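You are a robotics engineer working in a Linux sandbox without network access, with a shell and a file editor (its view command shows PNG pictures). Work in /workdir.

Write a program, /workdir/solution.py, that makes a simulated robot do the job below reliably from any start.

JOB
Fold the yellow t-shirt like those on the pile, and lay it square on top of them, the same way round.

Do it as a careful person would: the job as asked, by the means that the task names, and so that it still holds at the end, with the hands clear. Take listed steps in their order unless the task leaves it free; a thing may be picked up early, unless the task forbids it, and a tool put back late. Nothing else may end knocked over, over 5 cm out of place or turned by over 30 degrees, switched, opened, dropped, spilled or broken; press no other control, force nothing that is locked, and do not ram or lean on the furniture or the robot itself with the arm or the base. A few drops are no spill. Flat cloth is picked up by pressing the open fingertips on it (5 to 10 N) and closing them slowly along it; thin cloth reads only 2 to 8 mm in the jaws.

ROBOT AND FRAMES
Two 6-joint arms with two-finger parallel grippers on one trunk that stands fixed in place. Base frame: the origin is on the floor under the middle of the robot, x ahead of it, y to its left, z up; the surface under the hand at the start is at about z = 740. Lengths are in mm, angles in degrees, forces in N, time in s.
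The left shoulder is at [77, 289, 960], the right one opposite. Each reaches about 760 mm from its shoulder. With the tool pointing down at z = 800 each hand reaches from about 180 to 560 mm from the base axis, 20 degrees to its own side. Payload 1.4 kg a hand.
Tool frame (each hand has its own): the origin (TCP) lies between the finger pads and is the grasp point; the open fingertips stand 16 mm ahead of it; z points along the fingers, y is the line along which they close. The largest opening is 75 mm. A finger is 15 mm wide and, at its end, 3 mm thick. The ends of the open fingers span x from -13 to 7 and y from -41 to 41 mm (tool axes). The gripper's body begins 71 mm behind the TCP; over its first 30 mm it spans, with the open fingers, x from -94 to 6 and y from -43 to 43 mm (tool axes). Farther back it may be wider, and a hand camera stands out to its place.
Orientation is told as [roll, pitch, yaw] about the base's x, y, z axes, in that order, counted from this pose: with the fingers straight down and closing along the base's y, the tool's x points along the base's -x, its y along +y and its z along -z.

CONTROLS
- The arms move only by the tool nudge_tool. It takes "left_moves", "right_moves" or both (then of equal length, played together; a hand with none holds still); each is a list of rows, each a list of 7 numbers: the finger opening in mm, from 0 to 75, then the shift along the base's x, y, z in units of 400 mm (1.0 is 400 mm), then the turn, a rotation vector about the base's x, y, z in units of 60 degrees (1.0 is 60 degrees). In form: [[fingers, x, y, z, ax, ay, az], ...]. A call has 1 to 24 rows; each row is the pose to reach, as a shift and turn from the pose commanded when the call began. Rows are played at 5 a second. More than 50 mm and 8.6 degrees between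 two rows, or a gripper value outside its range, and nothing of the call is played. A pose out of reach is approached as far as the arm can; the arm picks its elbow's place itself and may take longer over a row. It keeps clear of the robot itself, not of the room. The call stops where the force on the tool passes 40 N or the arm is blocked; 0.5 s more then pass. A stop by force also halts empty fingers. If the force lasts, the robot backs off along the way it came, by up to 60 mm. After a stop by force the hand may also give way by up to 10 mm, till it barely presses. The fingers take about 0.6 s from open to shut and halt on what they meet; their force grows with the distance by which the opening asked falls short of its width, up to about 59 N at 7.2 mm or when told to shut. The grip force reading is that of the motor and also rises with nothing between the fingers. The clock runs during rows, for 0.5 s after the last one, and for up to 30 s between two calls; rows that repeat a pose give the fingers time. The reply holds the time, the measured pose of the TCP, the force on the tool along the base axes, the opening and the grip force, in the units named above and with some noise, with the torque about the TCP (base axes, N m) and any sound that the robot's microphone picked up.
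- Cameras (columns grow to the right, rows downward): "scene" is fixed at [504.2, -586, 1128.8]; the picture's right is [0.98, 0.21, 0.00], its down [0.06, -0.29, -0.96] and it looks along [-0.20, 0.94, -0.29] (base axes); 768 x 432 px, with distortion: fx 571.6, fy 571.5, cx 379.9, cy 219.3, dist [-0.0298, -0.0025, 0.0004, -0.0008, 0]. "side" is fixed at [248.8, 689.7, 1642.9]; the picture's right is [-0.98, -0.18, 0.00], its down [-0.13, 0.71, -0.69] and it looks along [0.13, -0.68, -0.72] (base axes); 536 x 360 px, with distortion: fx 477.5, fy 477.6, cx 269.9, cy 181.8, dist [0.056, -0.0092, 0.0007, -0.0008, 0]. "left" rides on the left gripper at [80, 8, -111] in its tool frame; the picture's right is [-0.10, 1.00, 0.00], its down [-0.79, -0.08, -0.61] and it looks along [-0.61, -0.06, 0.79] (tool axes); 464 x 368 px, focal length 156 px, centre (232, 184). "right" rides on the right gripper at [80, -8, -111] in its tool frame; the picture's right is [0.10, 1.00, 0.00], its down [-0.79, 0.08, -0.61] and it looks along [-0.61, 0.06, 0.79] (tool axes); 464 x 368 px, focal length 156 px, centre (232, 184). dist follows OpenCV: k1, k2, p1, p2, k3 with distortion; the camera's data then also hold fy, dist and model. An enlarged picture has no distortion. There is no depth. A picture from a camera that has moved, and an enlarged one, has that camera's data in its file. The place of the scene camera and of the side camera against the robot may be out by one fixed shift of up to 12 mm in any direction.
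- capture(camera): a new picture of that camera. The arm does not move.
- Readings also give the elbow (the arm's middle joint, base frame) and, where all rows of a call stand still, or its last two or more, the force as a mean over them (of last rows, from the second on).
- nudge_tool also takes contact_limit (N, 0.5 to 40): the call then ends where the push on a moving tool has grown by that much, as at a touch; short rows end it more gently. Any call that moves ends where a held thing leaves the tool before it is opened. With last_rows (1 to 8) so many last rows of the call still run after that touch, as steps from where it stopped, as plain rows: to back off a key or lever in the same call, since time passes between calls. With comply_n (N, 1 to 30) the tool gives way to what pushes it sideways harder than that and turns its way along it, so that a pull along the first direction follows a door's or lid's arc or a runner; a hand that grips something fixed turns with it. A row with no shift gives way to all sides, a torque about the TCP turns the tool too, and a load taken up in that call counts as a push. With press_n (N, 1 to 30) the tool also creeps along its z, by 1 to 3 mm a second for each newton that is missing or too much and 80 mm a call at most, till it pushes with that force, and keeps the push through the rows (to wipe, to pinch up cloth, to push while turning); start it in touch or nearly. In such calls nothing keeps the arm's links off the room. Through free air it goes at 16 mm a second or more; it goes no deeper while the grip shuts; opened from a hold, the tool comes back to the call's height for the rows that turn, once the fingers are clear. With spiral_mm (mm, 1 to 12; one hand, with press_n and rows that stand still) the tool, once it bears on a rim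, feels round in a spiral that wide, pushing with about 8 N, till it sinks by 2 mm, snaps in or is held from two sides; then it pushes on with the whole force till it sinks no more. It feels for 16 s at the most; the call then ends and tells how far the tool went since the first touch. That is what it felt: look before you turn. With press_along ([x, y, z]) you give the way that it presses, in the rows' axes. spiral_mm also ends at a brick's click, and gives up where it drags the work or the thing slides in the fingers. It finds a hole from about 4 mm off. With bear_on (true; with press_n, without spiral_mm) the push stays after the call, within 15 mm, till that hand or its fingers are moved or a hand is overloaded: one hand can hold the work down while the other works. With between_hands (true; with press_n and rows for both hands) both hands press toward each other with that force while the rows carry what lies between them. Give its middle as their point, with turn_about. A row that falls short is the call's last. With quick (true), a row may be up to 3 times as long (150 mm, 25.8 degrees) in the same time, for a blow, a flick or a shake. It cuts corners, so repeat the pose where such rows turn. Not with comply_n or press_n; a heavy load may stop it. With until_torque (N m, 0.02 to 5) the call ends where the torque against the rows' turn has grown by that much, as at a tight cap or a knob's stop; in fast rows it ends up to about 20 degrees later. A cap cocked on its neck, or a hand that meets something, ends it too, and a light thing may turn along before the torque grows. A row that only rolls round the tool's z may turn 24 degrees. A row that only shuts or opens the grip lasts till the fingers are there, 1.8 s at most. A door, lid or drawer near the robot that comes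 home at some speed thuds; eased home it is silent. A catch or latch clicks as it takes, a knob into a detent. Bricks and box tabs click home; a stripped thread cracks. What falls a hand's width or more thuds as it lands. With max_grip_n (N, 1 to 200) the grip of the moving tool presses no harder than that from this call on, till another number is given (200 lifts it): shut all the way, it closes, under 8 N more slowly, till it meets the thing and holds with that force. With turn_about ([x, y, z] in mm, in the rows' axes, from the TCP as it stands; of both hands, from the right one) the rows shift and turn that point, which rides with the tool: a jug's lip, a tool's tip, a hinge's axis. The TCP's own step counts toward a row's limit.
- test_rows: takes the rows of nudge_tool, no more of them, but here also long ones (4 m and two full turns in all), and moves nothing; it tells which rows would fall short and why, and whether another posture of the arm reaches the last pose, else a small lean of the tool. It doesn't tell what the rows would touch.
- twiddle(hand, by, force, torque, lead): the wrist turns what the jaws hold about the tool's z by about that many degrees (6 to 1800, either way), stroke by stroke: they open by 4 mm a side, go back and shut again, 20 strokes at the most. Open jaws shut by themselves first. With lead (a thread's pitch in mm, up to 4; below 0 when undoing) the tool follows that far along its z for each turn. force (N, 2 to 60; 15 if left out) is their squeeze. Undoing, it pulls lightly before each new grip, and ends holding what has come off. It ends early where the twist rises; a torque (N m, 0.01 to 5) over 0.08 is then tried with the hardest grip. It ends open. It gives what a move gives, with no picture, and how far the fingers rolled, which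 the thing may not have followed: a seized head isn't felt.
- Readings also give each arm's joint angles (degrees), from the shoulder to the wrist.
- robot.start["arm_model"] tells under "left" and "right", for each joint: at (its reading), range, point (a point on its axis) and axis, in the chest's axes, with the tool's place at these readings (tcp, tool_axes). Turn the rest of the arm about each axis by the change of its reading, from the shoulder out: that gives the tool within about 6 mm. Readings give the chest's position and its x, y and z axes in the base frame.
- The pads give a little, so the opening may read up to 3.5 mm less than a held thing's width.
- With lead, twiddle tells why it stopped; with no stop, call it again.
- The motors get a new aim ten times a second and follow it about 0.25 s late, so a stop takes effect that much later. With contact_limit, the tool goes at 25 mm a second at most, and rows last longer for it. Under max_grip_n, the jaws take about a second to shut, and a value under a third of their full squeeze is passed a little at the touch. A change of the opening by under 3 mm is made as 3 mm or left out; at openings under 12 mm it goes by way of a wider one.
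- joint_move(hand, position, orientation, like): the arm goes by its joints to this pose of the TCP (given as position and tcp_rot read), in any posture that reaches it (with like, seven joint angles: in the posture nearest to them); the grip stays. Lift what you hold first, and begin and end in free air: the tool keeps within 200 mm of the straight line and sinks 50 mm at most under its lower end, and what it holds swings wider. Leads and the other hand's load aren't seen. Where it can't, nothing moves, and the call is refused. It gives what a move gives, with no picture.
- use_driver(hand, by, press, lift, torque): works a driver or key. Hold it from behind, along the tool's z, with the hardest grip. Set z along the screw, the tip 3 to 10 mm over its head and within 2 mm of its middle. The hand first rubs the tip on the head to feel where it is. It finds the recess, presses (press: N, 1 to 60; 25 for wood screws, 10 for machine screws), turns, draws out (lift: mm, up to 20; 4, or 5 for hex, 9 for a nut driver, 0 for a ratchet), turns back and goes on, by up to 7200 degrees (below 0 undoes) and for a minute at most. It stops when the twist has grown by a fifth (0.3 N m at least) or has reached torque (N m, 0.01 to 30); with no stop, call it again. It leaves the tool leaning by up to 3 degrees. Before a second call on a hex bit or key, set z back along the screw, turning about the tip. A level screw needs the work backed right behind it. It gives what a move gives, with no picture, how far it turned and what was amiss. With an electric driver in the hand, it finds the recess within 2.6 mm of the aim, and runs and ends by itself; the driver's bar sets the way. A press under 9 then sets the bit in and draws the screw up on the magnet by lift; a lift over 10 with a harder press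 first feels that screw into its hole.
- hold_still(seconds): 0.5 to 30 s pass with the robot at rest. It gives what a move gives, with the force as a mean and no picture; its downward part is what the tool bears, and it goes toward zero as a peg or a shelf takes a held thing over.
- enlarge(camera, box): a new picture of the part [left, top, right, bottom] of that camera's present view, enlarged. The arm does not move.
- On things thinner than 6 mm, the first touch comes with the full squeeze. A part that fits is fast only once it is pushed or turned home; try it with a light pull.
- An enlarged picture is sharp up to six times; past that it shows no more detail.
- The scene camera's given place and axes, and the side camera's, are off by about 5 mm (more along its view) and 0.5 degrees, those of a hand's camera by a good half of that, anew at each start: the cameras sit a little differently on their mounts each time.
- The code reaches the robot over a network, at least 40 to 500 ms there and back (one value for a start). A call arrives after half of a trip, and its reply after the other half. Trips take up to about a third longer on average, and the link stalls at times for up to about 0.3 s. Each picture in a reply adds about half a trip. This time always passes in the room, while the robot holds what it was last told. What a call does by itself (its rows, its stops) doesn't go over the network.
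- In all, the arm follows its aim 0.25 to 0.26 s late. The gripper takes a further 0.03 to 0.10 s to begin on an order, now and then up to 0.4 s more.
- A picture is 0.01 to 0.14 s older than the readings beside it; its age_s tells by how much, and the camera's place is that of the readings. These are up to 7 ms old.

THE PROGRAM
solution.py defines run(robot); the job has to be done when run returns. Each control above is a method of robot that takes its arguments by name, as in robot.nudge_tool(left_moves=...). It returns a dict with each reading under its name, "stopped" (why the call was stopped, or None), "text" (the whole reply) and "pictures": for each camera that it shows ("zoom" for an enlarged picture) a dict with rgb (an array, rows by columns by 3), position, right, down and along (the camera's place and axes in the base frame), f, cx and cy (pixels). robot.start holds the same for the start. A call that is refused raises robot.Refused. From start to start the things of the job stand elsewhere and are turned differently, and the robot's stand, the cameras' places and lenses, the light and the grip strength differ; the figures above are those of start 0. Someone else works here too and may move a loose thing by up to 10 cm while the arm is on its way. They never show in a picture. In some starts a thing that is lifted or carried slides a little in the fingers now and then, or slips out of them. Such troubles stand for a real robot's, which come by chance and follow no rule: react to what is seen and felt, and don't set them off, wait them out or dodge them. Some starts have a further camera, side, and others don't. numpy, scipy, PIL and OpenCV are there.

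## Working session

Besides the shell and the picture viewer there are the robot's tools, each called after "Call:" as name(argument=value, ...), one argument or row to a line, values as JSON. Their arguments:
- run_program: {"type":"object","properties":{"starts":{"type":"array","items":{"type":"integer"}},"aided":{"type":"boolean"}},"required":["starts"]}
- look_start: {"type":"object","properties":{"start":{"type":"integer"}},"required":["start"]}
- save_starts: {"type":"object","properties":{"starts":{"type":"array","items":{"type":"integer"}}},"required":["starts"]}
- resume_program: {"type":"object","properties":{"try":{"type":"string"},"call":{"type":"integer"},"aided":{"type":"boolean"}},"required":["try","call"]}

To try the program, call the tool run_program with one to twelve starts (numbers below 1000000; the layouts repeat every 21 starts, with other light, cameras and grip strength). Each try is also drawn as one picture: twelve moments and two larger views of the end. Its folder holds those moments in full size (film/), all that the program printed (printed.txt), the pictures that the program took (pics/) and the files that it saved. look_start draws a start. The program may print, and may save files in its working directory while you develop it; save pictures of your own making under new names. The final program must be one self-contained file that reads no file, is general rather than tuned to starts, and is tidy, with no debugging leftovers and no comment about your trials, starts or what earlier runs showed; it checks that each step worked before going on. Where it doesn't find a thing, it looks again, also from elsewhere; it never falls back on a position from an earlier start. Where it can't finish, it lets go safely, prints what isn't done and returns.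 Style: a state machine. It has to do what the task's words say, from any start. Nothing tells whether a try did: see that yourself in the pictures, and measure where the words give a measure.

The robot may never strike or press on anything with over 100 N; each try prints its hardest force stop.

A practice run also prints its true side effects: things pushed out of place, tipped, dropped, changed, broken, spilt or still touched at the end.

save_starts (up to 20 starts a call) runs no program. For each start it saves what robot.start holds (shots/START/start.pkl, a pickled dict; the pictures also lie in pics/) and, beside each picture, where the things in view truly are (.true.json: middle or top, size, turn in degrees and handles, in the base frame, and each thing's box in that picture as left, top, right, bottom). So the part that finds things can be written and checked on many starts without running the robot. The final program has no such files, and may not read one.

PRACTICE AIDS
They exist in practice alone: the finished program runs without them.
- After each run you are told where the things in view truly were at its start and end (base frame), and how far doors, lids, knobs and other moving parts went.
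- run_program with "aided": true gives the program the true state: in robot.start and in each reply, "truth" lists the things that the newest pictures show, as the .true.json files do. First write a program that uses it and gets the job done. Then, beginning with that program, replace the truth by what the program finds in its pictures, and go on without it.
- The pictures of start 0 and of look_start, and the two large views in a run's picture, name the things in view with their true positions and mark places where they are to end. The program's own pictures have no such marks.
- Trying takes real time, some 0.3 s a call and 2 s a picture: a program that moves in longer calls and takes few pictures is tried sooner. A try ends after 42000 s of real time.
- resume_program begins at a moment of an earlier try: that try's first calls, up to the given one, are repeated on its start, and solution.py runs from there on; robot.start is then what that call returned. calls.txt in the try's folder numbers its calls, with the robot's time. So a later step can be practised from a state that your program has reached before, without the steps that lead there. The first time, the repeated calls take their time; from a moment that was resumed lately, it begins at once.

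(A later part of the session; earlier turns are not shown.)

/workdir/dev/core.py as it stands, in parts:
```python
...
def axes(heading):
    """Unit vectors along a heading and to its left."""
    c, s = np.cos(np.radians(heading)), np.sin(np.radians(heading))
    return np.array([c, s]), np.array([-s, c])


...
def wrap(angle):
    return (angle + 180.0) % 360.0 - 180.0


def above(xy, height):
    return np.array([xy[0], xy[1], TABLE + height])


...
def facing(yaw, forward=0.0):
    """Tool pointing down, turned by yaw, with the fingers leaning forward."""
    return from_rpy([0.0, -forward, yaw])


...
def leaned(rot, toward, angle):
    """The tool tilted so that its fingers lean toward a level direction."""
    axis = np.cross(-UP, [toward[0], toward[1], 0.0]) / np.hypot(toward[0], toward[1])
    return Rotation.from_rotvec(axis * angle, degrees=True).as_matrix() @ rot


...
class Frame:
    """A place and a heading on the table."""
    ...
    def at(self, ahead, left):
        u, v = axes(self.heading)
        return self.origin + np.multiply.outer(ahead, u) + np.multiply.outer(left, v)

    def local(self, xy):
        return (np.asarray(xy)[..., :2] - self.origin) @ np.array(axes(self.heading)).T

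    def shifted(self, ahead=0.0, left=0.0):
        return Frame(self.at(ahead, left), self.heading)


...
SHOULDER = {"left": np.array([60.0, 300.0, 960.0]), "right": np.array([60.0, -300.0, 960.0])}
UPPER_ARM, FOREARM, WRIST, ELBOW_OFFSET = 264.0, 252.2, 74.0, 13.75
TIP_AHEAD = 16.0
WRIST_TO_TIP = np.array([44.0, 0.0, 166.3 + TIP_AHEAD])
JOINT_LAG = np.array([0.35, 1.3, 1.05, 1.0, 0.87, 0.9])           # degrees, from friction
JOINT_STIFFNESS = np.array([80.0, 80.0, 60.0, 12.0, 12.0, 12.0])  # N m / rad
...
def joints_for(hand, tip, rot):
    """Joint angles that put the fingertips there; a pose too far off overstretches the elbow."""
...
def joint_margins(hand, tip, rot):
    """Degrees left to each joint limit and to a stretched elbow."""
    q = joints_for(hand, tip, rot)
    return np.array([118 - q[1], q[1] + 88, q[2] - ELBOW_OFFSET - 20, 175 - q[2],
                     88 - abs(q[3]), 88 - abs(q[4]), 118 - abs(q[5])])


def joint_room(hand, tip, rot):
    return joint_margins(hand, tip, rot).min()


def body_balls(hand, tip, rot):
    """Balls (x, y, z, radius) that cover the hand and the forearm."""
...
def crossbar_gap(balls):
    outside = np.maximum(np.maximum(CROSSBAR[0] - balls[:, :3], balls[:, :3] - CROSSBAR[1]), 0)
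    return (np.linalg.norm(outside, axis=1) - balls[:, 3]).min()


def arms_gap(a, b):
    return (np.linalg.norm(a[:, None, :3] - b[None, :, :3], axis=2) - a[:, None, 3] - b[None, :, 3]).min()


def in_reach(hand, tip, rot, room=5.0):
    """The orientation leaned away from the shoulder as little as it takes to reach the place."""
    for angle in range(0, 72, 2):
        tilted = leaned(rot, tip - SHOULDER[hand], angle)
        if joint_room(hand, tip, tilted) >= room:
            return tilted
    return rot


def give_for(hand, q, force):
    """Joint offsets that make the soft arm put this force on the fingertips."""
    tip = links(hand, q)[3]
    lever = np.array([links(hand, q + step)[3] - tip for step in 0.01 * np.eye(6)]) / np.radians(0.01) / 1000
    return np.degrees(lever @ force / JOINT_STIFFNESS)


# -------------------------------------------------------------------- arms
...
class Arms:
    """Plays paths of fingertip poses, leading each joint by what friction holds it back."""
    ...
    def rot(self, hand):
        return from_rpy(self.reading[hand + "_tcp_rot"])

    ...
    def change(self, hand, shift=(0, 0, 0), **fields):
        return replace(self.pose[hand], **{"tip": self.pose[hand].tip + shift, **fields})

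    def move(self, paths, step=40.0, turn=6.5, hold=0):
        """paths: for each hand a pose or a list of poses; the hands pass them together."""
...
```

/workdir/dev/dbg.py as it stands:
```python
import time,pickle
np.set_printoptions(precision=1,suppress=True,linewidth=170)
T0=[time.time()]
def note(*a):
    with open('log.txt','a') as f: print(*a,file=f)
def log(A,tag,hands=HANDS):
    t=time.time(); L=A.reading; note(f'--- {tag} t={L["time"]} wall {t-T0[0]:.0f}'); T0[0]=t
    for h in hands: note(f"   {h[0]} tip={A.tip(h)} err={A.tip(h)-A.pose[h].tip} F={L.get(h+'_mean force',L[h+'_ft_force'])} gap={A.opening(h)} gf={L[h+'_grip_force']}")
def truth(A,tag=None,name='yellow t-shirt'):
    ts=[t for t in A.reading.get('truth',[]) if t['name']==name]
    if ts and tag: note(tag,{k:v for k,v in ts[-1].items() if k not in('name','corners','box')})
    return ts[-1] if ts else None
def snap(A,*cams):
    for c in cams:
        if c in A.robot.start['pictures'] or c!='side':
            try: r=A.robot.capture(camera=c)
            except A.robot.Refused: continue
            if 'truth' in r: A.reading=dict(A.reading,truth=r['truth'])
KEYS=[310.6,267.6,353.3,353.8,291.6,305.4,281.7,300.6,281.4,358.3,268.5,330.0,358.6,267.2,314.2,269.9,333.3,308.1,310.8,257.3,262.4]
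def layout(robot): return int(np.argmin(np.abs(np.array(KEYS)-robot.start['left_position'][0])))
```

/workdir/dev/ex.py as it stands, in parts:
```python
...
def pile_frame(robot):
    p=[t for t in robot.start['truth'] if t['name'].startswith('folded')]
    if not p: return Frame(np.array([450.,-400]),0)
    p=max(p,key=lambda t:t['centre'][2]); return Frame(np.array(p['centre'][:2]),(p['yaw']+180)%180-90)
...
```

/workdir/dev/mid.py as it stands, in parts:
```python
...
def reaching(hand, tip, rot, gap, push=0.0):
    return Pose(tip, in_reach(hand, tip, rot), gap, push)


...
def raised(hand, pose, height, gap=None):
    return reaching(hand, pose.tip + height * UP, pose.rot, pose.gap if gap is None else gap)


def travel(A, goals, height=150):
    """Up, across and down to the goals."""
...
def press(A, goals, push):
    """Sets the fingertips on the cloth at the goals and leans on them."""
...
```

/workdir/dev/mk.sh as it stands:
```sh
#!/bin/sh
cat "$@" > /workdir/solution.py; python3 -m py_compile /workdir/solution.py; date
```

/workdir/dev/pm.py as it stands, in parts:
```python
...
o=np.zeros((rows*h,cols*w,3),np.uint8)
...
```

```bash
cd /workdir; cat > dev/e6.py <<'E'
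VAR={0:('top',4,75),2:('top',8,75),3:('top',14,75),7:('top',2,75),
     8:('side',30,0),9:('side',55,0),14:('side',0,22),4:('side',-45,20),
     5:('hook',),11:('hook',),20:('corner',25),17:('corner',-25)}
def piles(A,tag,F):
    travel(A,{'right':reaching('right',above(F.at(0,0),260),facing(F.heading),75)}); snap(A,'right')
    ts=sorted([t for t in A.reading.get('truth',[]) if t['name'].startswith('folded')],key=lambda t:t['centre'][2])
    note(tag,'want',F.origin,round(F.heading),'got',[(F.local(t['centre']),round(t['centre'][2]),round(wrap(2*((t['yaw']+180)%180-90-F.heading))/2)) for t in ts])
    t=ts[-1]; return Frame(np.array(t['centre'][:2]),F.heading+wrap(2*((t['yaw']+180)%180-90-F.heading))/2)
def arc(P,direction,length,turn,n=8):
    fs=[P]
    for k in range(n):
        f=fs[-1]; fs.append(Frame(f.origin+axes(f.heading+direction+turn/n/2)[0]*length/n,f.heading+turn/n))
    return fs
def shove(A,fs,spot,normal,z=8,approach=30):
    d=axes(normal)[0]
    pose=lambda f,back=0,z=z:reaching('right',above(f.at(*(np.array(spot)-d*back)),z),facing(f.heading+normal+180),75)
    note('lean',[round(np.degrees(np.arccos(-pose(f).rot[2,2]))) for f in (fs[0],fs[-1])])
    travel(A,{'right':pose(fs[0],approach,80)},110); A.move({'right':pose(fs[0],approach)},step=25,hold=1); log(A,'set',['right']); snap(A,'right')
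    A.move({'right':[pose(f) for f in fs]},step=15,turn=4); log(A,'pushed',['right']); snap(A,'right')
    A.move({'right':[pose(fs[-1],15),pose(fs[-1],20,80)]},step=30)
def job(robot):
    A=Arms(robot); k=layout(robot); V=VAR[k]; note(k,V); P=pile_frame(robot)
    A.move({'left':reaching('left',above([350,250],250),facing(0),75)})
    P=piles(A,'start',P); h='right'
    if V[0]=='top':
        pose=lambda f,push:reaching(h,above(f.origin,42),facing(f.heading),V[2],push)
        press(A,{h:pose(P,0)},V[1]); log(A,'pressed',[h])
        G=Frame(P.origin+[-10,-70],P.heading-25)
        A.move({h:pose(G,V[1])},step=12,turn=3); log(A,'dragged',[h]); A.move({h:[A.change(h,push=0),raised(h,A.pose[h],50)]})
        piles(A,'after',G)
    elif V[0]=='side':
        fs=arc(P,-90+V[2],130,V[1]); shove(A,fs,(0,94.5+7),-90); Q=piles(A,'out',fs[-1])
        fs=arc(Q,90+V[2],130,-V[1]); shove(A,fs,(0,-94.5-7),90); piles(A,'back',fs[-1])
    elif V[0]=='hook':
        pose=lambda f,back,z:reaching(h,above(f.at(114.5+back,0),z),facing(f.heading),75)
        note('lean',np.degrees(np.arccos(-pose(P,45,8).rot[2,2])))
        travel(A,{h:pose(P,65,90)},110); A.move({h:pose(P,65,8)},step=25,hold=1); log(A,'set',[h]); snap(A,'right')
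        G=P.shifted(-110); A.move({h:pose(G,20,8)},step=15); log(A,'pulled',[h]); snap(A,'right'); A.move({h:[pose(G,40,12),pose(G,50,90)]})
        piles(A,'after',G)
    else:
        fs=arc(P,-45,110,V[1]); c=np.array([-114.5,94.5])+axes(-45)[0]*(38-7)
        d=axes(-45)[0]; pose=lambda f,back=0,z=8:reaching(h,above(f.at(*(c-d*back)),z),facing(f.heading-45),75)
        c=np.array([-114.5,94.5])+d*(38-13)
        travel(A,{h:pose(P,35,90)},110); A.move({h:pose(P,35)},step=25,hold=1); log(A,'set',[h]); snap(A,'right')
        A.move({h:[pose(f) for f in fs]},step=15,turn=4); log(A,'pushed',[h]); snap(A,'right'); A.move({h:[pose(fs[-1],20),pose(fs[-1],25,90)]})
        piles(A,'after',fs[-1])
def run(robot):
    try: job(robot)
    except Exception as e:
        import traceback; note('FAILED',repr(e),[f'{f.name}:{f.lineno}' for f in traceback.extract_tb(e.__traceback__)])
E
dev/mk.sh dev/core.py dev/dbg.py dev/mid.py dev/ex.py dev/e6.py; rm -f /tmp/log.txt; python3 dev/fake.py 0 2 3 7 8 9 14 4 5 11 20 17; echo; grep -E "FAILED|lean" /tmp/log.txt
```

```text
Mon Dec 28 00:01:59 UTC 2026
0 16 [  6.   7. 170. 131.]; 2 16 [  6.   4.  64. 227.]; 3 16 [  6.   4.  96. 184.]; 7 16 [  6.   5. 125. 123.]; !!! 8 [  8.  -9. 192. 350.] [ 358.  249. 1003.] [ 439. -371.  769.] job:432 shove:419
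!!! 8 [  8.  -5. 183. 469.] [ 358.  249. 1003.] [ 431. -350.  849.] job:432 shove:420
!!! 8 [  8.  -4. 209. 460.] [ 358.  249. 1003.] [ 482. -456. 1010.] job:432 piles:405
8 41 [  6.  -9. 163. 184.]; !!! 9 [  6. -27. 137. 430.] [ 349.  255. 1017.] [ 400. -253.  768.] job:433 shove:419
!!! 9 [  6. -23. 126. 422.] [ 349.  255. 1017.] [ 387. -269.  847.] job:433 shove:420
!!! 9 [  6. -23. 159. 313.] [ 349.  255. 1017.] [ 471. -189. 1011.] job:433 piles:405
9 40 [  6. -39. 126. 224.]; 14 22 [  6.   7. 184. 235.]; 4 37 [  6.   4.  40. 170.]; 5 17 [  7.   4. 160. 182.]; 11 17 [  6.   4. 128. 152.]; 20 19 [  6.   5.  88. 189.]; 17 17 [  6.   5. 168. 192.]; 
lean [0, 0]
lean [0, 18]
lean [0, 0]
lean [0, 0]
lean [0, 0]
FAILED ValueError('cannot convert float NaN to integer') ['run:448', 'job:433', 'shove:417']
lean [0, 0]
lean [0, 0]
lean 42.0
lean 38.00000000000001<string>:417: RuntimeWarning: invalid value encountered in arccos
```

```bash
cd /workdir; sed -i "s/8:('side',30,0),9:('side',55,0)/8:('side',-30,0),9:('side',-50,0)/; s/np.arccos(-pose(f).rot\[2,2\])/np.arccos(min(1,-pose(f).rot[2,2]))/" dev/e6.py; dev/mk.sh dev/core.py dev/dbg.py dev/mid.py dev/ex.py dev/e6.py; rm -f /tmp/log.txt; python3 dev/fake.py 8 9 14 4; echo; grep -E "FAILED|lean" /tmp/log.txt
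```

```text
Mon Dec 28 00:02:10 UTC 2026
8 38 [  6.   4. 169. 184.]; 9 37 [  6.   5. 189. 224.]; 14 39 [  6.   4. 184. 235.]; 4 37 [  6.   4.  40. 170.]; 
lean [0, 0]
lean [0, 0]
lean [0, 0]
lean [0, 0]
lean [0, 0]
lean [0, 0]
lean [0, 0]
lean [0, 0]
```

Call:
run_program(
  starts=[0,2,3,7,8,9,14,4,5,11,20,17],
  aided=true,
)

```text
start 0: the program ran to its end; ended at 16 s after 10 calls; force stops 0; side effects: tee pile was pushed out of place; picture: runs/010_start0/film.png
truly, at the start (base frame, mm): yellow t-shirt middle [469.0, 71.0, 742.0], its own corners (two of the hem, then the upper outer ends) [[229.0, 225.0, 742.0], [247.0, -107.0, 742.0], [597.0, -175.0, 743.0], [571.0, 329.0, 743.0]], the middle of its top edge [672.0, 82.0, 742.0], 100% lying open; folded yellow t-shirt middle [460.0, -406.0, 771.0], turned -65.0 degrees; folded yellow t-shirt middle [457.0, -405.0, 750.0], turned -67.0 degrees
truly, at the end (base frame, mm): yellow t-shirt middle [469.0, 71.0, 742.0], its own corners (two of the hem, then the upper outer ends) [[229.0, 225.0, 742.0], [247.0, -107.0, 742.0], [597.0, -175.0, 743.0], [571.0, 329.0, 743.0]], the middle of its top edge [672.0, 82.0, 742.0], 100% lying open; folded yellow t-shirt middle [451.0, -464.0, 771.0], turned -82.0 degrees; folded yellow t-shirt middle [451.0, -456.0, 750.0], turned -84.0 degrees

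start 2: the program ran to its end; ended at 17 s after 10 calls; force stops 0; side effects: tee pile was pushed out of place; picture: runs/010_start2/film.png
truly, at the start (base frame, mm): yellow t-shirt middle [509.0, 69.0, 742.0], its own corners (two of the hem, then the upper outer ends) [[323.0, 285.0, 742.0], [245.0, -38.0, 742.0], [562.0, -203.0, 743.0], [679.0, 288.0, 743.0]], the middle of its top edge [706.0, 22.0, 742.0], 100% lying open; folded yellow t-shirt middle [335.0, -360.0, 771.0], turned -66.0 degrees; folded yellow t-shirt middle [332.0, -359.0, 750.0], turned -68.0 degrees
truly, at the end (base frame, mm): yellow t-shirt middle [509.0, 69.0, 742.0], its own corners (two of the hem, then the upper outer ends) [[323.0, 285.0, 742.0], [245.0, -38.0, 742.0], [562.0, -203.0, 743.0], [679.0, 288.0, 743.0]], the middle of its top edge [706.0, 22.0, 742.0], 100% lying open; folded yellow t-shirt middle [327.0, -420.0, 771.0], turned -86.0 degrees; folded yellow t-shirt middle [327.0, -415.0, 750.0], turned -89.0 degrees

start 3: the program ran to its end; ended at 14 s after 10 calls; force stops 0; side effects: none; picture: runs/010_start3/film.png
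truly, at the start (base frame, mm): yellow t-shirt middle [546.0, 49.0, 742.0], its own corners (two of the hem, then the upper outer ends) [[313.0, 213.0, 742.0], [317.0, -120.0, 742.0], [664.0, -202.0, 743.0], [658.0, 302.0, 743.0]], the middle of its top edge [749.0, 51.0, 742.0], 100% lying open; folded yellow t-shirt middle [378.0, -323.0, 771.0], turned -71.0 degrees; folded yellow t-shirt middle [376.0, -317.0, 750.0], turned -74.0 degrees
truly, at the end (base frame, mm): yellow t-shirt middle [546.0, 49.0, 742.0], its own corners (two of the hem, then the upper outer ends) [[313.0, 213.0, 742.0], [317.0, -120.0, 742.0], [664.0, -202.0, 743.0], [658.0, 302.0, 743.0]], the middle of its top edge [749.0, 51.0, 742.0], 100% lying open; folded yellow t-shirt middle [370.0, -372.0, 771.0], turned -86.0 degrees; folded yellow t-shirt middle [371.0, -366.0, 750.0], turned -89.0 degrees

start 7: the program ran to its end; ended at 14 s after 10 calls; force stops 0; side effects: tee pile was pushed out of place; picture: runs/010_start7/film.png
truly, at the start (base frame, mm): yellow t-shirt middle [473.0, 79.0, 742.0], its own corners (two of the hem, then the upper outer ends) [[238.0, 240.0, 742.0], [245.0, -93.0, 742.0], [593.0, -171.0, 743.0], [582.0, 334.0, 743.0]], the middle of its top edge [676.0, 83.0, 742.0], 100% lying open; folded yellow t-shirt middle [430.0, -318.0, 771.0], turned -117.0 degrees; folded yellow t-shirt middle [428.0, -309.0, 750.0], turned -120.0 degrees
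truly, at the end (base frame, mm): yellow t-shirt middle [473.0, 79.0, 742.0], its own corners (two of the hem, then the upper outer ends) [[238.0, 240.0, 742.0], [245.0, -93.0, 742.0], [593.0, -171.0, 743.0], [582.0, 334.0, 743.0]], the middle of its top edge [676.0, 83.0, 742.0], 100% lying open; folded yellow t-shirt middle [412.0, -373.0, 771.0], turned -122.0 degrees; folded yellow t-shirt middle [411.0, -364.0, 750.0], turned -124.0 degrees

start 8: the program ran to its end; ended at 36 s after 19 calls; force stops 0; side effects: none; picture: runs/010_start8/film.png
truly, at the start (base frame, mm): yellow t-shirt middle [501.0, 146.0, 742.0], its own corners (two of the hem, then the upper outer ends) [[250.0, 281.0, 742.0], [293.0, -49.0, 742.0], [647.0, -90.0, 743.0], [582.0, 410.0, 743.0]], the middle of its top edge [702.0, 172.0, 742.0], 100% lying open; folded yellow t-shirt middle [453.0, -330.0, 771.0], turned -89.0 degrees; folded yellow t-shirt middle [451.0, -327.0, 750.0], turned -91.0 degrees
truly, at the end (base frame, mm): yellow t-shirt middle [501.0, 146.0, 742.0], its own corners (two of the hem, then the upper outer ends) [[250.0, 281.0, 742.0], [293.0, -49.0, 742.0], [647.0, -90.0, 743.0], [582.0, 410.0, 743.0]], the middle of its top edge [702.0, 172.0, 742.0], 100% lying open; folded yellow t-shirt middle [462.0, -342.0, 771.0], turned -93.0 degrees; folded yellow t-shirt middle [460.0, -346.0, 750.0], turned -94.0 degrees

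start 9: the program ran to its end; ended at 43 s after 19 calls; force stops 0; side effects: none; picture: runs/010_start9/film.png
truly, at the start (base frame, mm): yellow t-shirt middle [472.0, 26.0, 742.0], its own corners (two of the hem, then the upper outer ends) [[209.0, 136.0, 742.0], [284.0, -188.0, 742.0], [641.0, -194.0, 743.0], [527.0, 298.0, 743.0]], the middle of its top edge [670.0, 72.0, 742.0], 100% lying open; folded yellow t-shirt middle [426.0, -308.0, 771.0], turned -86.0 degrees; folded yellow t-shirt middle [427.0, -303.0, 750.0], turned -89.0 degrees
truly, at the end (base frame, mm): yellow t-shirt middle [472.0, 26.0, 742.0], its own corners (two of the hem, then the upper outer ends) [[209.0, 136.0, 742.0], [284.0, -188.0, 742.0], [641.0, -194.0, 742.0], [527.0, 298.0, 743.0]], the middle of its top edge [670.0, 72.0, 742.0], 100% lying open; folded yellow t-shirt middle [429.0, -310.0, 771.0], turned -84.0 degrees; folded yellow t-shirt middle [428.0, -308.0, 750.0], turned -87.0 degrees

start 14: the program ran to its end; ended at 38 s after 19 calls; force stops 0; side effects: none; picture: runs/010_start14/film.png
truly, at the start (base frame, mm): yellow t-shirt middle [496.0, -11.0, 742.0], its own corners (two of the hem, then the upper outer ends) [[268.0, 160.0, 742.0], [261.0, -173.0, 742.0], [606.0, -266.0, 743.0], [614.0, 239.0, 743.0]], the middle of its top edge [699.0, -15.0, 742.0], 100% lying open; folded yellow t-shirt middle [449.0, -402.0, 771.0], turned -81.0 degrees; folded yellow t-shirt middle [449.0, -394.0, 750.0], turned -84.0 degrees
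truly, at the end (base frame, mm): yellow t-shirt middle [496.0, -11.0, 742.0], its own corners (two of the hem, then the upper outer ends) [[268.0, 160.0, 742.0], [261.0, -173.0, 742.0], [606.0, -266.0, 743.0], [614.0, 239.0, 743.0]], the middle of its top edge [699.0, -15.0, 742.0], 100% lying open; folded yellow t-shirt middle [475.0, -400.0, 771.0], turned -90.0 degrees; folded yellow t-shirt middle [472.0, -401.0, 750.0], turned -90.0 degrees

start 4: the program ran to its end; ended at 36 s after 19 calls; force stops 0; side effects: none; picture: runs/010_start4/film.png
truly, at the start (base frame, mm): yellow t-shirt middle [501.0, 123.0, 742.0], its own corners (two of the hem, then the upper outer ends) [[299.0, 324.0, 742.0], [246.0, -5.0, 742.0], [575.0, -144.0, 743.0], [654.0, 354.0, 743.0]], the middle of its top edge [701.0, 91.0, 742.0], 100% lying open; folded yellow t-shirt middle [365.0, -300.0, 771.0], turned -57.0 degrees; folded yellow t-shirt middle [360.0, -301.0, 750.0], turned -59.0 degrees
truly, at the end (base frame, mm): yellow t-shirt middle [501.0, 123.0, 742.0], its own corners (two of the hem, then the upper outer ends) [[299.0, 324.0, 742.0], [246.0, -5.0, 742.0], [575.0, -144.0, 743.0], [654.0, 354.0, 743.0]], the middle of its top edge [701.0, 91.0, 742.0], 100% lying open; folded yellow t-shirt middle [372.0, -280.0, 771.0], turned -69.0 degrees; folded yellow t-shirt middle [373.0, -279.0, 750.0], turned -73.0 degrees

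start 5: the program ran to its end; ended at 19 s after 11 calls; force stops 0; side effects: tee pile was pushed out of place; picture: runs/010_start5/film.png
truly, at the start (base frame, mm): yellow t-shirt middle [492.0, 46.0, 742.0], its own corners (two of the hem, then the upper outer ends) [[278.0, 235.0, 742.0], [245.0, -96.0, 742.0], [581.0, -216.0, 743.0], [631.0, 286.0, 743.0]], the middle of its top edge [694.0, 26.0, 742.0], 100% lying open; folded yellow t-shirt middle [551.0, -382.0, 771.0], turned -108.0 degrees; folded yellow t-shirt middle [550.0, -377.0, 750.0], turned -110.0 degrees
truly, at the end (base frame, mm): yellow t-shirt middle [492.0, 46.0, 742.0], its own corners (two of the hem, then the upper outer ends) [[278.0, 235.0, 742.0], [245.0, -96.0, 742.0], [581.0, -216.0, 743.0], [631.0, 286.0, 743.0]], the middle of its top edge [694.0, 26.0, 742.0], 100% lying open; folded yellow t-shirt middle [444.0, -363.0, 771.0], turned -101.0 degrees; folded yellow t-shirt middle [457.0, -363.0, 750.0], turned -106.0 degrees

start 11: the program ran to its end; ended at 19 s after 11 calls; force stops 0; side effects: tee pile was pushed out of place; picture: runs/010_start11/film.png
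truly, at the start (base frame, mm): yellow t-shirt middle [507.0, 160.0, 742.0], its own corners (two of the hem, then the upper outer ends) [[230.0, 227.0, 742.0], [355.0, -81.0, 742.0], [708.0, -31.0, 742.0], [518.0, 437.0, 742.0]], the middle of its top edge [695.0, 236.0, 742.0], 100% lying open; folded yellow t-shirt middle [539.0, -257.0, 771.0], turned -78.0 degrees; folded yellow t-shirt middle [538.0, -248.0, 750.0], turned -81.0 degrees
truly, at the end (base frame, mm): yellow t-shirt middle [507.0, 160.0, 742.0], its own corners (two of the hem, then the upper outer ends) [[230.0, 227.0, 742.0], [355.0, -81.0, 742.0], [708.0, -31.0, 742.0], [518.0, 437.0, 742.0]], the middle of its top edge [695.0, 236.0, 742.0], 100% lying open; folded yellow t-shirt middle [431.0, -274.0, 771.0], turned -82.0 degrees; folded yellow t-shirt middle [446.0, -266.0, 750.0], turned -82.0 degrees

start 20: the program ran to its end; ended at 22 s after 11 calls; force stops 0; side effects: tee pile was pushed out of place; picture: runs/010_start20/film.png
truly, at the start (base frame, mm): yellow t-shirt middle [463.0, -2.0, 742.0], its own corners (two of the hem, then the upper outer ends) [[190.0, 80.0, 742.0], [298.0, -235.0, 742.0], [654.0, -203.0, 743.0], [488.0, 273.0, 743.0]], the middle of its top edge [655.0, 64.0, 742.0], 100% lying open; folded yellow t-shirt middle [444.0, -389.0, 771.0], turned -95.0 degrees; folded yellow t-shirt middle [442.0, -390.0, 750.0], turned -97.0 degrees
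truly, at the end (base frame, mm): yellow t-shirt middle [463.0, -2.0, 742.0], its own corners (two of the hem, then the upper outer ends) [[190.0, 80.0, 742.0], [298.0, -235.0, 742.0], [654.0, -203.0, 743.0], [488.0, 273.0, 743.0]], the middle of its top edge [655.0, 64.0, 742.0], 100% lying open; folded yellow t-shirt middle [539.0, -448.0, 771.0], turned -65.0 degrees; folded yellow t-shirt middle [524.0, -443.0, 750.0], turned -72.0 degrees

start 17: the program ran to its end; ended at 17 s after 11 calls; force stops 0; side effects: tee pile was pushed out of place; picture: runs/010_start17/film.png
truly, at the start (base frame, mm): yellow t-shirt middle [519.0, 61.0, 742.0], its own corners (two of the hem, then the upper outer ends) [[250.0, 156.0, 742.0], [343.0, -164.0, 742.0], [699.0, -150.0, 743.0], [559.0, 335.0, 743.0]], the middle of its top edge [714.0, 117.0, 742.0], 100% lying open; folded yellow t-shirt middle [465.0, -377.0, 771.0], turned -114.0 degrees; folded yellow t-shirt middle [463.0, -368.0, 750.0], turned -117.0 degrees
truly, at the end (base frame, mm): yellow t-shirt middle [519.0, 61.0, 742.0], its own corners (two of the hem, then the upper outer ends) [[250.0, 156.0, 742.0], [343.0, -164.0, 742.0], [699.0, -150.0, 743.0], [559.0, 335.0, 743.0]], the middle of its top edge [714.0, 117.0, 742.0], 100% lying open; folded yellow t-shirt middle [498.0, -484.0, 771.0], turned -128.0 degrees; folded yellow t-shirt middle [492.0, -466.0, 750.0], turned -134.0 degrees
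```

```bash
cd /workdir; for s in 7 0 2 3; do cat runs/010_start$s/log.txt; done; grep -h "want" runs/010_start{8,9,14,4}/log.txt
```

```text
7 ('top', 2, 75)
start want [ 430. -318.] -27 got [(array([-5.9,  7.1]), 750, -3), (array([0., 0.]), 771, 0)]
--- pressed t=8.5 wall 16
   r tip=[ 429.1 -317.3  779.6] err=[-3.2 -0.8 -2.4] F=[2.0, -0.3, 4.6] gap=75.0 gf=0.1
--- dragged t=10.9 wall 7
   r tip=[ 419.  -384.8  779.2] err=[-1.   3.2 -2.8] F=[7.0, -0.7, 0.9] gap=74.9 gf=0.2
after want [ 420. -388.] -52 got [(array([-24.5,   7.7]), 750, 18), (array([-16.7,   2.9]), 771, 20)]
0 ('top', 4, 75)
start want [ 460. -406.] 25 got [(array([-2.3,  2.2]), 750, -2), (array([0., 0.]), 771, 0)]
--- pressed t=10.0 wall 18
   r tip=[ 460.6 -406.1  778.5] err=[-1.6 -1.8 -3.5] F=[-0.8, -1.5, 6.4] gap=75.1 gf=0.1
--- dragged t=12.5 wall 8
   r tip=[ 453.6 -468.1  779.7] err=[ 3.6  7.9 -2.3] F=[-8.4, 3.9, 3.5] gap=74.7 gf=0.0
after want [ 450. -476.] 0 got [(array([ 1., 20.]), 750, 6), (array([ 1., 12.]), 771, 8)]
2 ('top', 8, 75)
start want [ 335. -360.] 24 got [(array([-2.3,  2.1]), 750, -2), (array([0., 0.]), 771, 0)]
--- pressed t=10.1 wall 17
   r tip=[ 332.6 -359.5  775.1] err=[-4.5 -1.2 -6.9] F=[-0.2, -0.1, 8.0] gap=74.9 gf=0.1
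--- dragged t=12.7 wall 9
   r tip=[ 325.2 -423.   776.8] err=[ 0.2  7.  -5.2] F=[-4.7, 4.2, 7.2] gap=74.9 gf=0.1
after want [ 325. -430.] -1 got [(array([ 1.7, 15. ]), 750, 2), (array([ 1.8, 10. ]), 771, 5)]
3 ('top', 14, 75)
start want [ 378. -323.] 19 got [(array([0.1, 6.3]), 750, -3), (array([0., 0.]), 771, 0)]
--- pressed t=8.6 wall 13
   r tip=[ 377.2 -323.1  773.3] err=[-3.  -0.7 -8.7] F=[2.5, 0.6, 13.1] gap=74.9 gf=0.0
--- dragged t=11.0 wall 9
   r tip=[ 375.7 -373.4  776.4] err=[ 7.7 19.6 -5.6] F=[-3.0, 5.6, 11.9] gap=74.6 gf=0.0
after want [ 368. -393.] -6 got [(array([ 0.2, 27.2]), 750, 7), (array([-0.2, 21.1]), 771, 10)]
start want [ 453. -330.] 1 got [(array([-1.9,  3. ]), 750, -2), (array([0., 0.]), 771, 0)]
out want [ 421.9 -454.7] -29 got [(array([-4. ,  5.4]), 750, -5), (array([1.1, 0.3]), 771, -3)]
back want [ 460.6 -332.1] -2 got [(array([ -0.1, -13.9]), 750, -2), (array([ 1.8, -9.9]), 771, -1)]
start want [ 426. -308.] 4 got [(array([1.3, 4.9]), 750, -3), (array([0., 0.]), 771, 0)]
out want [ 380.9 -425.6] -46 got [(array([-6.8,  5.4]), 750, -2), (array([-1.1,  4.1]), 771, 0)]
back want [ 428.1 -304.4] 4 got [(array([-0.4, -3.6]), 750, -1), (array([ 0.5, -5.7]), 771, 2)]
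start want [ 449. -402.] 9 got [(array([1.3, 7.9]), 750, -3), (array([0., 0.]), 771, 0)]
out want [ 516.  -513.4] 9 got [(array([-6. ,  6.5]), 750, -7), (array([-6.8,  1.5]), 771, -4)]
back want [ 450.  -397.2] 5 got [(array([21.6, -5.7]), 750, -5), (array([24.7, -5. ]), 771, -5)]
start want [ 365. -300.] 33 got [(array([-4.7,  1.9]), 750, -2), (array([0., 0.]), 771, 0)]
out want [ 429.3 -409.2] -12 got [(array([-21.6,   3.8]), 750, -4), (array([-19.2,   2.3]), 771, -2)]
back want [ 350.5 -291.6] 31 got [(array([25.8, -0.8]), 750, -14), (array([24.4, -1.1]), 771, -10)]
```

```bash
cd /workdir; python3 - <<'E'
s=open('dev/core.py').read()
a=s.index("def in_reach"); b=s.index("def give_for")
s=s[:a]+'''def in_reach(hand, tip, rot, room=5.0):
    """The orientation, rolled back and leaned away from the shoulder as little as it takes to reach the place."""
    limit = ROLL_LIMIT - room - 1
    for angle in range(0, 72, 2):
        tilted = leaned(rot, tip - SHOULDER[hand], angle)
        for _ in range(3):
            roll = joints_for(hand, tip, tilted)[5]
            if abs(roll) <= limit:
                break
            tilted = tilted @ Rotation.from_euler("z", roll - np.clip(roll, -limit, limit), degrees=True).as_matrix()
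        if joint_room(hand, tip, tilted) >= room:
            return tilted
    return rot


'''+s[b:]
s=s.replace("118 - abs(q[5])","ROLL_LIMIT - abs(q[5])").replace("TIP_AHEAD = 16.0\n","TIP_AHEAD = 16.0\nROLL_LIMIT = 118.0\n")
open('dev/core.py','w').write(s)
E
cat > dev/s4.py <<'E'
exec(open('/workdir/dev/core.py').read()); exec(open('/workdir/dev/mid.py').read())
np.set_printoptions(precision=0,suppress=True,linewidth=170)
print(joints_for('left',above([400,120],5),in_reach('left',above([400,120],5),facing(110))))
def rate(ps):
    B={h:body_balls(h,p.tip,p.rot) for h,p in ps.items()}
    return [np.degrees(np.arccos(min(1,-p.rot[2,2]))) for p in ps.values()]+[min(joint_room(h,p.tip,p.rot) for h,p in ps.items()),min(crossbar_gap(b) for b in B.values()),arms_gap(*B.values())]
def worst(L):
    L=np.array(L); return np.r_[L[:,:2].max(0),L[:,2:].min(0)]
def R_zig(h,flip): return {'left':facing(h,16),'right':facing(h+180,16) if flip else facing(h,-20)}
print('half lay / zig pinch (flip, same)')
for h in (-45,-60,-75,-90):
  for c in ((430,110),(430,150),(470,110),(470,150)):
    C=Frame(np.array(c,float),h); b=130
    lay=worst([rate({k:reaching(k,above(C.at(a,s*b),z),facing(h+90),0) for k,s in (('left',1),('right',-1))}) for a,z in ((-112,10),)])
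    top=worst([rate({k:reaching(k,above(C.at(a,s*b),z),facing(h+90),0) for k,s in (('left',1),('right',-1))}) for a,z in ((125,250),)])
    zz=[rate({k:reaching(k,above(C.at(a,-97),3),R_zig(h,f)[k],0) for k,a in (('left',-100),('right',70))}) for f in (1,0)]
    print(h,c,lay,top,np.array(zz[0]),np.array(zz[1]),'minx',C.at(0,-259)[0].round())
print('zigzag on pile (flip, same)')
for h in (-60,-75,-90):
  for c in ((360,-100),(360,-150),(400,-100),(400,-150),(400,-200)):
    C=Frame(np.array(c,float),h); o=[]
    for f in (1,0):
        L=[rate({k:reaching(k,above(C.at(a,t),z+42),R_zig(h,f)[k],0) for k,a in (('left',-100),('right',70))}) for t,z in [(-100,6),(-44,365),(44,286),(133,208),(10,100)]]
        o+=[np.array(L[0][:2]),worst(L)]
    print(h,c,*o)
E
python3 dev/s4.py
```

```text
[-22.  37. 109.  34.   0. 111.]
half lay / zig pinch (flip, same)
-45 (430, 110) [ 0.  0. 30. 21. 39.] [ 34.  14.   5. 260.  56.] [16. 16. 22. 20. 38.] [16. 20. 30. 20. 49.] minx 247.0
-45 (430, 150) [ 0.  0.  5. 21. 40.] [ 34.  16.   8. 269.  58.] [16. 16. 25. 20. 38.] [16. 20. 21. 20. 50.] minx 247.0
-45 (470, 110) [ 0.  0. 18. 57. 38.] [ 42.  18.   7. 257.  65.] [16. 16. 18. 60. 38.] [16. 20.  7. 60. 50.] minx 287.0
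-45 (470, 150) [ 0.  6. 12. 48. 58.] [ 40.  22.   5. 258.  70.] [16. 16. 11. 60. 38.] [16. 20.  6. 60. 52.] minx 287.0
-60 (430, 110) [ 0.  2. 13.  9. 51.] [ 38.  10.   6. 237.  45.] [16. 16. 36. 51. 38.] [16. 20. 29. 51. 55.] minx 206.0
-60 (430, 150) [ 0. 10. 13. -4. 71.] [ 36.  12.   7. 237.  46.] [16. 16. 32. 51. 38.] [16. 20. 24. 51. 58.] minx 206.0
-60 (470, 110) [ 0.  6. 11. 37. 60.] [ 46.  14.   8. 255.  61.] [16. 16. 37. 91. 38.] [16. 20. 31. 91. 56.] minx 246.0
-60 (470, 150) [ 0. 14. 13. 27. 78.] [ 44.  16.   8. 260.  61.] [16. 16. 28. 91. 38.] [16. 20. 27. 91. 58.] minx 246.0
-75 (430, 110) [ 0. 10. 12.  1. 67.] [ 40.   6.   5. 209.  33.] [16. 16. 37. 95. 38.] [16. 20.  8. 95. 58.] minx 180.0
-75 (430, 150) [ 0. 18. 12. -9. 70.] [ 38.  10.   8. 209.  38.] [16. 16. 35. 95. 38.] [16. 20.  6. 95. 57.] minx 180.0
-75 (470, 110) [ 8. 14. 11. 32. 54.] [ 48.  10.   7. 240.  54.] [ 16.  16.  47. 135.  38.] [ 16.  20.  11. 135.  58.] minx 220.0
-75 (470, 150) [ 8. 22. 12. 26. 65.] [ 44.  12.   6. 240.  50.] [ 16.  16.  36. 135.  38.] [ 16.  20.   6. 135.  58.] minx 220.0
-90 (430, 110) [ 8. 18. 12. 12. 48.] [ 40.   6.   7. 185.  28.] [ 16.  16.  42. 125.  38.] [ 16.  20.   7. 123.  59.] minx 171.0
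-90 (430, 150) [ 6. 26.  8.  6. 50.] [ 36.   8.   5. 184.  25.] [ 16.  16.  37. 125.  38.] [ 16.  20.   7. 117.  61.] minx 171.0
-90 (470, 110) [16. 22.  9. 45. 41.] [ 48.   8.   6. 214.  40.] [ 16.  16.  43. 165.  38.] [ 16.  20.   7. 165.  57.] minx 211.0
-90 (470, 150) [16. 30. 10. 40. 50.] [ 44.  10.   5. 213.  34.] [ 16.  16.  36. 165.  38.] [ 16.  20.   7. 161.  59.] minx 211.0
zigzag on pile (flip, same)
-60 (360, -100) [16. 16.] [36. 35.  6. 11. 38.] [16. 20.] [36. 40.  5. 11. 49.]
-60 (360, -150) [16. 16.] [40. 34.  5. 11. 38.] [16. 20.] [40. 40.  5. 11. 49.]
-60 (400, -100) [16. 16.] [38. 34.  5. 30. 38.] [16. 20.] [38. 39.  6. 30. 49.]
-60 (400, -150) [16. 16.] [44. 34.  6. 30. 37.] [16. 20.] [44. 38.  6. 30. 49.]
-60 (400, -200) [16. 16.] [50. 33.  6. 30. 37.] [16. 20.] [50. 38.  7. 30. 49.]
-75 (360, -100) [16. 16.] [35. 36.  5. 33. 38.] [16. 20.] [35. 40.  5. 33. 50.]
-75 (360, -150) [16. 16.] [40. 35.  5. 33. 38.] [16. 20.] [40. 40.  5. 33. 50.]
-75 (400, -100) [16. 16.] [37. 35.  6. 68. 38.] [16. 20.] [37. 37.  6. 68. 52.]
-75 (400, -150) [16. 16.] [43. 35.  6. 68. 38.] [16. 20.] [43. 38.  5. 68. 51.]
-75 (400, -200) [16. 16.] [47. 34.  5. 68. 38.] [16. 20.] [47. 39.  5. 68. 50.]
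-90 (360, -100) [16. 16.] [36. 36.  5. 56. 38.] [16. 20.] [36. 39.  5. 52. 58.]
-90 (360, -150) [16. 16.] [40. 38.  6. 56. 38.] [16. 20.] [40. 42.  6. 52. 56.]
-90 (400, -100) [16. 16.] [37. 35.  5. 95. 38.] [16. 20.] [37. 37.  5. 92. 58.]
-90 (400, -150) [16. 16.] [41. 35.  6. 95. 38.] [16. 20.] [41. 38.  6. 92. 58.]
-90 (400, -200) [16. 16.] [48. 35.  5. 95. 38.] [16. 20.] [48. 39.  5. 92. 56.]
```

```bash
cd /workdir; python3 - <<'E'
from PIL import Image
ims=[Image.open(f'shots/{s}/pics/000_{c}.png') for s in (0,11,20) for c in ('left','right')]
W,H=ims[0].size; o=Image.new('RGB',(W*3,H*2))
for i,m in enumerate(ims): o.paste(m,((i//2)*W,(i%2)*H))
o.save('dev/t.png')
E
cat dev/rw.py dev/geo.py dev/cr.py dev/pm.py
```

```text
import sys,re,os; sys.path.insert(0,'/workdir/dev')
from geo import *
# rw.py cols x,y,heading,halfA,halfB,res[,z]  run:regex[:k] ...  rectified in a turned frame (heading points up)
cols=int(sys.argv[1]); a=[float(x) for x in sys.argv[2].split(',')]; ox,oy,hd,ha,hb,res=a[:6]; z=a[6] if len(a)>6 else 746; ims=[]
u=np.array([np.cos(np.radians(hd)),np.sin(np.radians(hd))]); v=np.array([-u[1],u[0]])
A,B=np.meshgrid(np.arange(ha,-ha,-res),np.arange(hb,-hb,-res),indexing='ij'); P=np.dstack([ox+A*u[0]+B*v[0],oy+A*u[1]+B*v[1],np.full_like(A,z)])
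for s in sys.argv[3:]:
    s=s.split(':'); d=sorted(glob.glob(f'/workdir/runs/{s[0]}'))[-1]; fs=[f for f in sorted(glob.glob(d+'/pics/*.png')) if re.search(s[1],os.path.basename(f))]
    try: f=fs[int(s[2]) if len(s)>2 else -1]
    except IndexError: continue
    c=load(f); q=project(c,P).astype(np.float32)-.5
    o=cv2.remap(c['rgb'],q[...,0],q[...,1],cv2.INTER_CUBIC)[:,:,::-1]; o=np.clip(o*1.25,0,255).astype(np.uint8)
    for t in range(-300,301,50):
        for w in range(-300,301,50): cv2.circle(o,(int((hb-w)/res),int((ha-t)/res)),1 if t%100 or w%100 else 2,(255,120,0),-1)
    cv2.putText(o,os.path.basename(d)+' '+os.path.basename(f)[:-4],(4,14),0,.45,(0,0,255),1); ims.append(o)
while len(ims)%cols: ims.append(ims[0]*0)
cv2.imwrite('/workdir/dev/t.png',np.vstack([np.hstack(ims[i:i+cols]) for i in range(0,len(ims),cols)]))
import numpy as np,cv2,json,pickle,glob
def load(f):
    c=json.load(open(f[:-4]+'.json')); c={k:(np.array(v) if isinstance(v,list) else v) for k,v in c.items()}
    c['rgb']=cv2.imread(f)[:,:,::-1].copy(); return c
def project(c,P):
    d=np.asarray(P,float)-c['position']
    z=d@c['along']; x=d@c['right']/z; y=d@c['down']/z
    if 'dist' in c:
        k1,k2,p1,p2,k3=c['dist']; r2=x*x+y*y; s=1+k1*r2+k2*r2**2+k3*r2**3
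        x,y=x*s+2*p1*x*y+p2*(r2+2*x*x), y*s+p1*(r2+2*y*y)+2*p2*x*y
        z=np.where(r2<1.2,z,-1)
    u=np.stack([c['f']*x+c['cx'],c.get('fy',c['f'])*y+c['cy']],-1)
    u[z<=0]=-1e4
    return u
def rect(c,z=742,x0=50,x1=950,y0=-750,y1=650,res=2.):
    X,Y=np.meshgrid(np.arange(x1,x0,-res),np.arange(y1,y0,-res),indexing='ij')
    u=project(c,np.stack([X,Y,np.full_like(X,z)],-1)).astype(np.float32)-0.5
    o=cv2.remap(c['rgb'],u[...,0],u[...,1],cv2.INTER_LINEAR)[:,:,::-1].copy()
    return o
def grid(o,x0=50,x1=950,y0=-750,y1=650,res=2.,step=100):
    for x in range(int(np.ceil((x0+3)/step)*step),x1,step):
        r=int((x1-x)/res); o[r,::3]=(255,255,0); cv2.putText(o,str(x),(0,r),0,0.35,(255,255,0),1)
    for y in range(int(np.ceil((y0+3)/step)*step),y1,step):
        r=int((y1-y)/res); o[::3,r]=(255,255,0); cv2.putText(o,str(y),(r,10),0,0.35,(255,255,0),1)
    return o
import sys,glob,re,os,cv2,numpy as np
# cr.py cols size run:regex:from:to ... : crops round the yellow cloth
cols,w=int(sys.argv[1]),int(sys.argv[2]); ims=[]
for a in sys.argv[3:]:
    a=a.split(':'); d=sorted(glob.glob(f'/workdir/runs/{a[0]}'))[-1]
    for f in sorted(glob.glob(d+'/pics/*.png')):
        n=os.path.basename(f)
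        if not re.search(a[1],n) or (len(a)>2 and not int(a[2])<=int(n.split('_')[0])<=int(a[3])): continue
        im=cv2.imread(f); h=cv2.cvtColor(cv2.blur(im,(3,3)),cv2.COLOR_BGR2HSV); m=((h[...,0]>18)&(h[...,0]<36)&(h[...,1]>140)&(h[...,2]>50)).astype(np.uint8)
        k,l,st,_=cv2.connectedComponentsWithStats(cv2.morphologyEx(m,cv2.MORPH_CLOSE,np.ones((7,7))))
        if k<2: continue
        x,y,a_,b_,_=st[1+np.argmax(st[1:,4])]; r=max(a_,b_)*.62+25; M=np.array([[w/2/r,0,w/2-(x+a_/2)*w/2/r],[0,w/2/r,w/2-(y+b_/2)*w/2/r]])
        o=np.clip(cv2.warpAffine(im,M,(w,w),flags=cv2.INTER_CUBIC)*1.3,0,255).astype(np.uint8); cv2.putText(o,os.path.basename(d)[9:]+' '+n[:-4],(4,14),0,.45,(0,0,255),1); ims.append(o)
while len(ims)%cols: ims.append(ims[0]*0)
cv2.imwrite('/workdir/dev/t.png',np.vstack([np.hstack(ims[i:i+cols]) for i in range(0,len(ims),cols)]))
import sys,glob,cv2,os,numpy as np,re
# usage: pm.py rundir pattern cols width [from to]
d=sys.argv[1]; pat=sys.argv[2]; cols=int(sys.argv[3]); w=int(sys.argv[4])
if not os.path.isdir(d): d=sorted(glob.glob(f'/workdir/runs/{d}*'))[-1]
fs=[f for f in sorted(glob.glob(d+'/pics/*.png')) if re.search(pat,os.path.basename(f))]
if len(sys.argv)>5: fs=[f for f in fs if int(sys.argv[5])<=int(os.path.basename(f).split('_')[0])<=int(sys.argv[6])]
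ims=[cv2.imread(f) for f in fs]
h=max(int(w*i.shape[0]/i.shape[1]) for i in ims)
rows=(len(ims)+cols-1)//cols
o=np.zeros((rows*h,cols*w,3),np.uint8)
for k,(f,im) in enumerate(zip(fs,ims)):
    hh=int(w*im.shape[0]/im.shape[1]); t=cv2.resize(im,(w,hh),interpolation=cv2.INTER_AREA)
    t=np.clip(t*1.25,0,255).astype(np.uint8)
    cv2.putText(t,os.path.basename(f)[:-4],(4,14),0,0.5,(0,0,255),1)
    o[k//cols*h:k//cols*h+hh,k%cols*w:(k%cols+1)*w]=t
cv2.imwrite('/workdir/dev/t.png',o); print(d,len(fs),o.shape)
```

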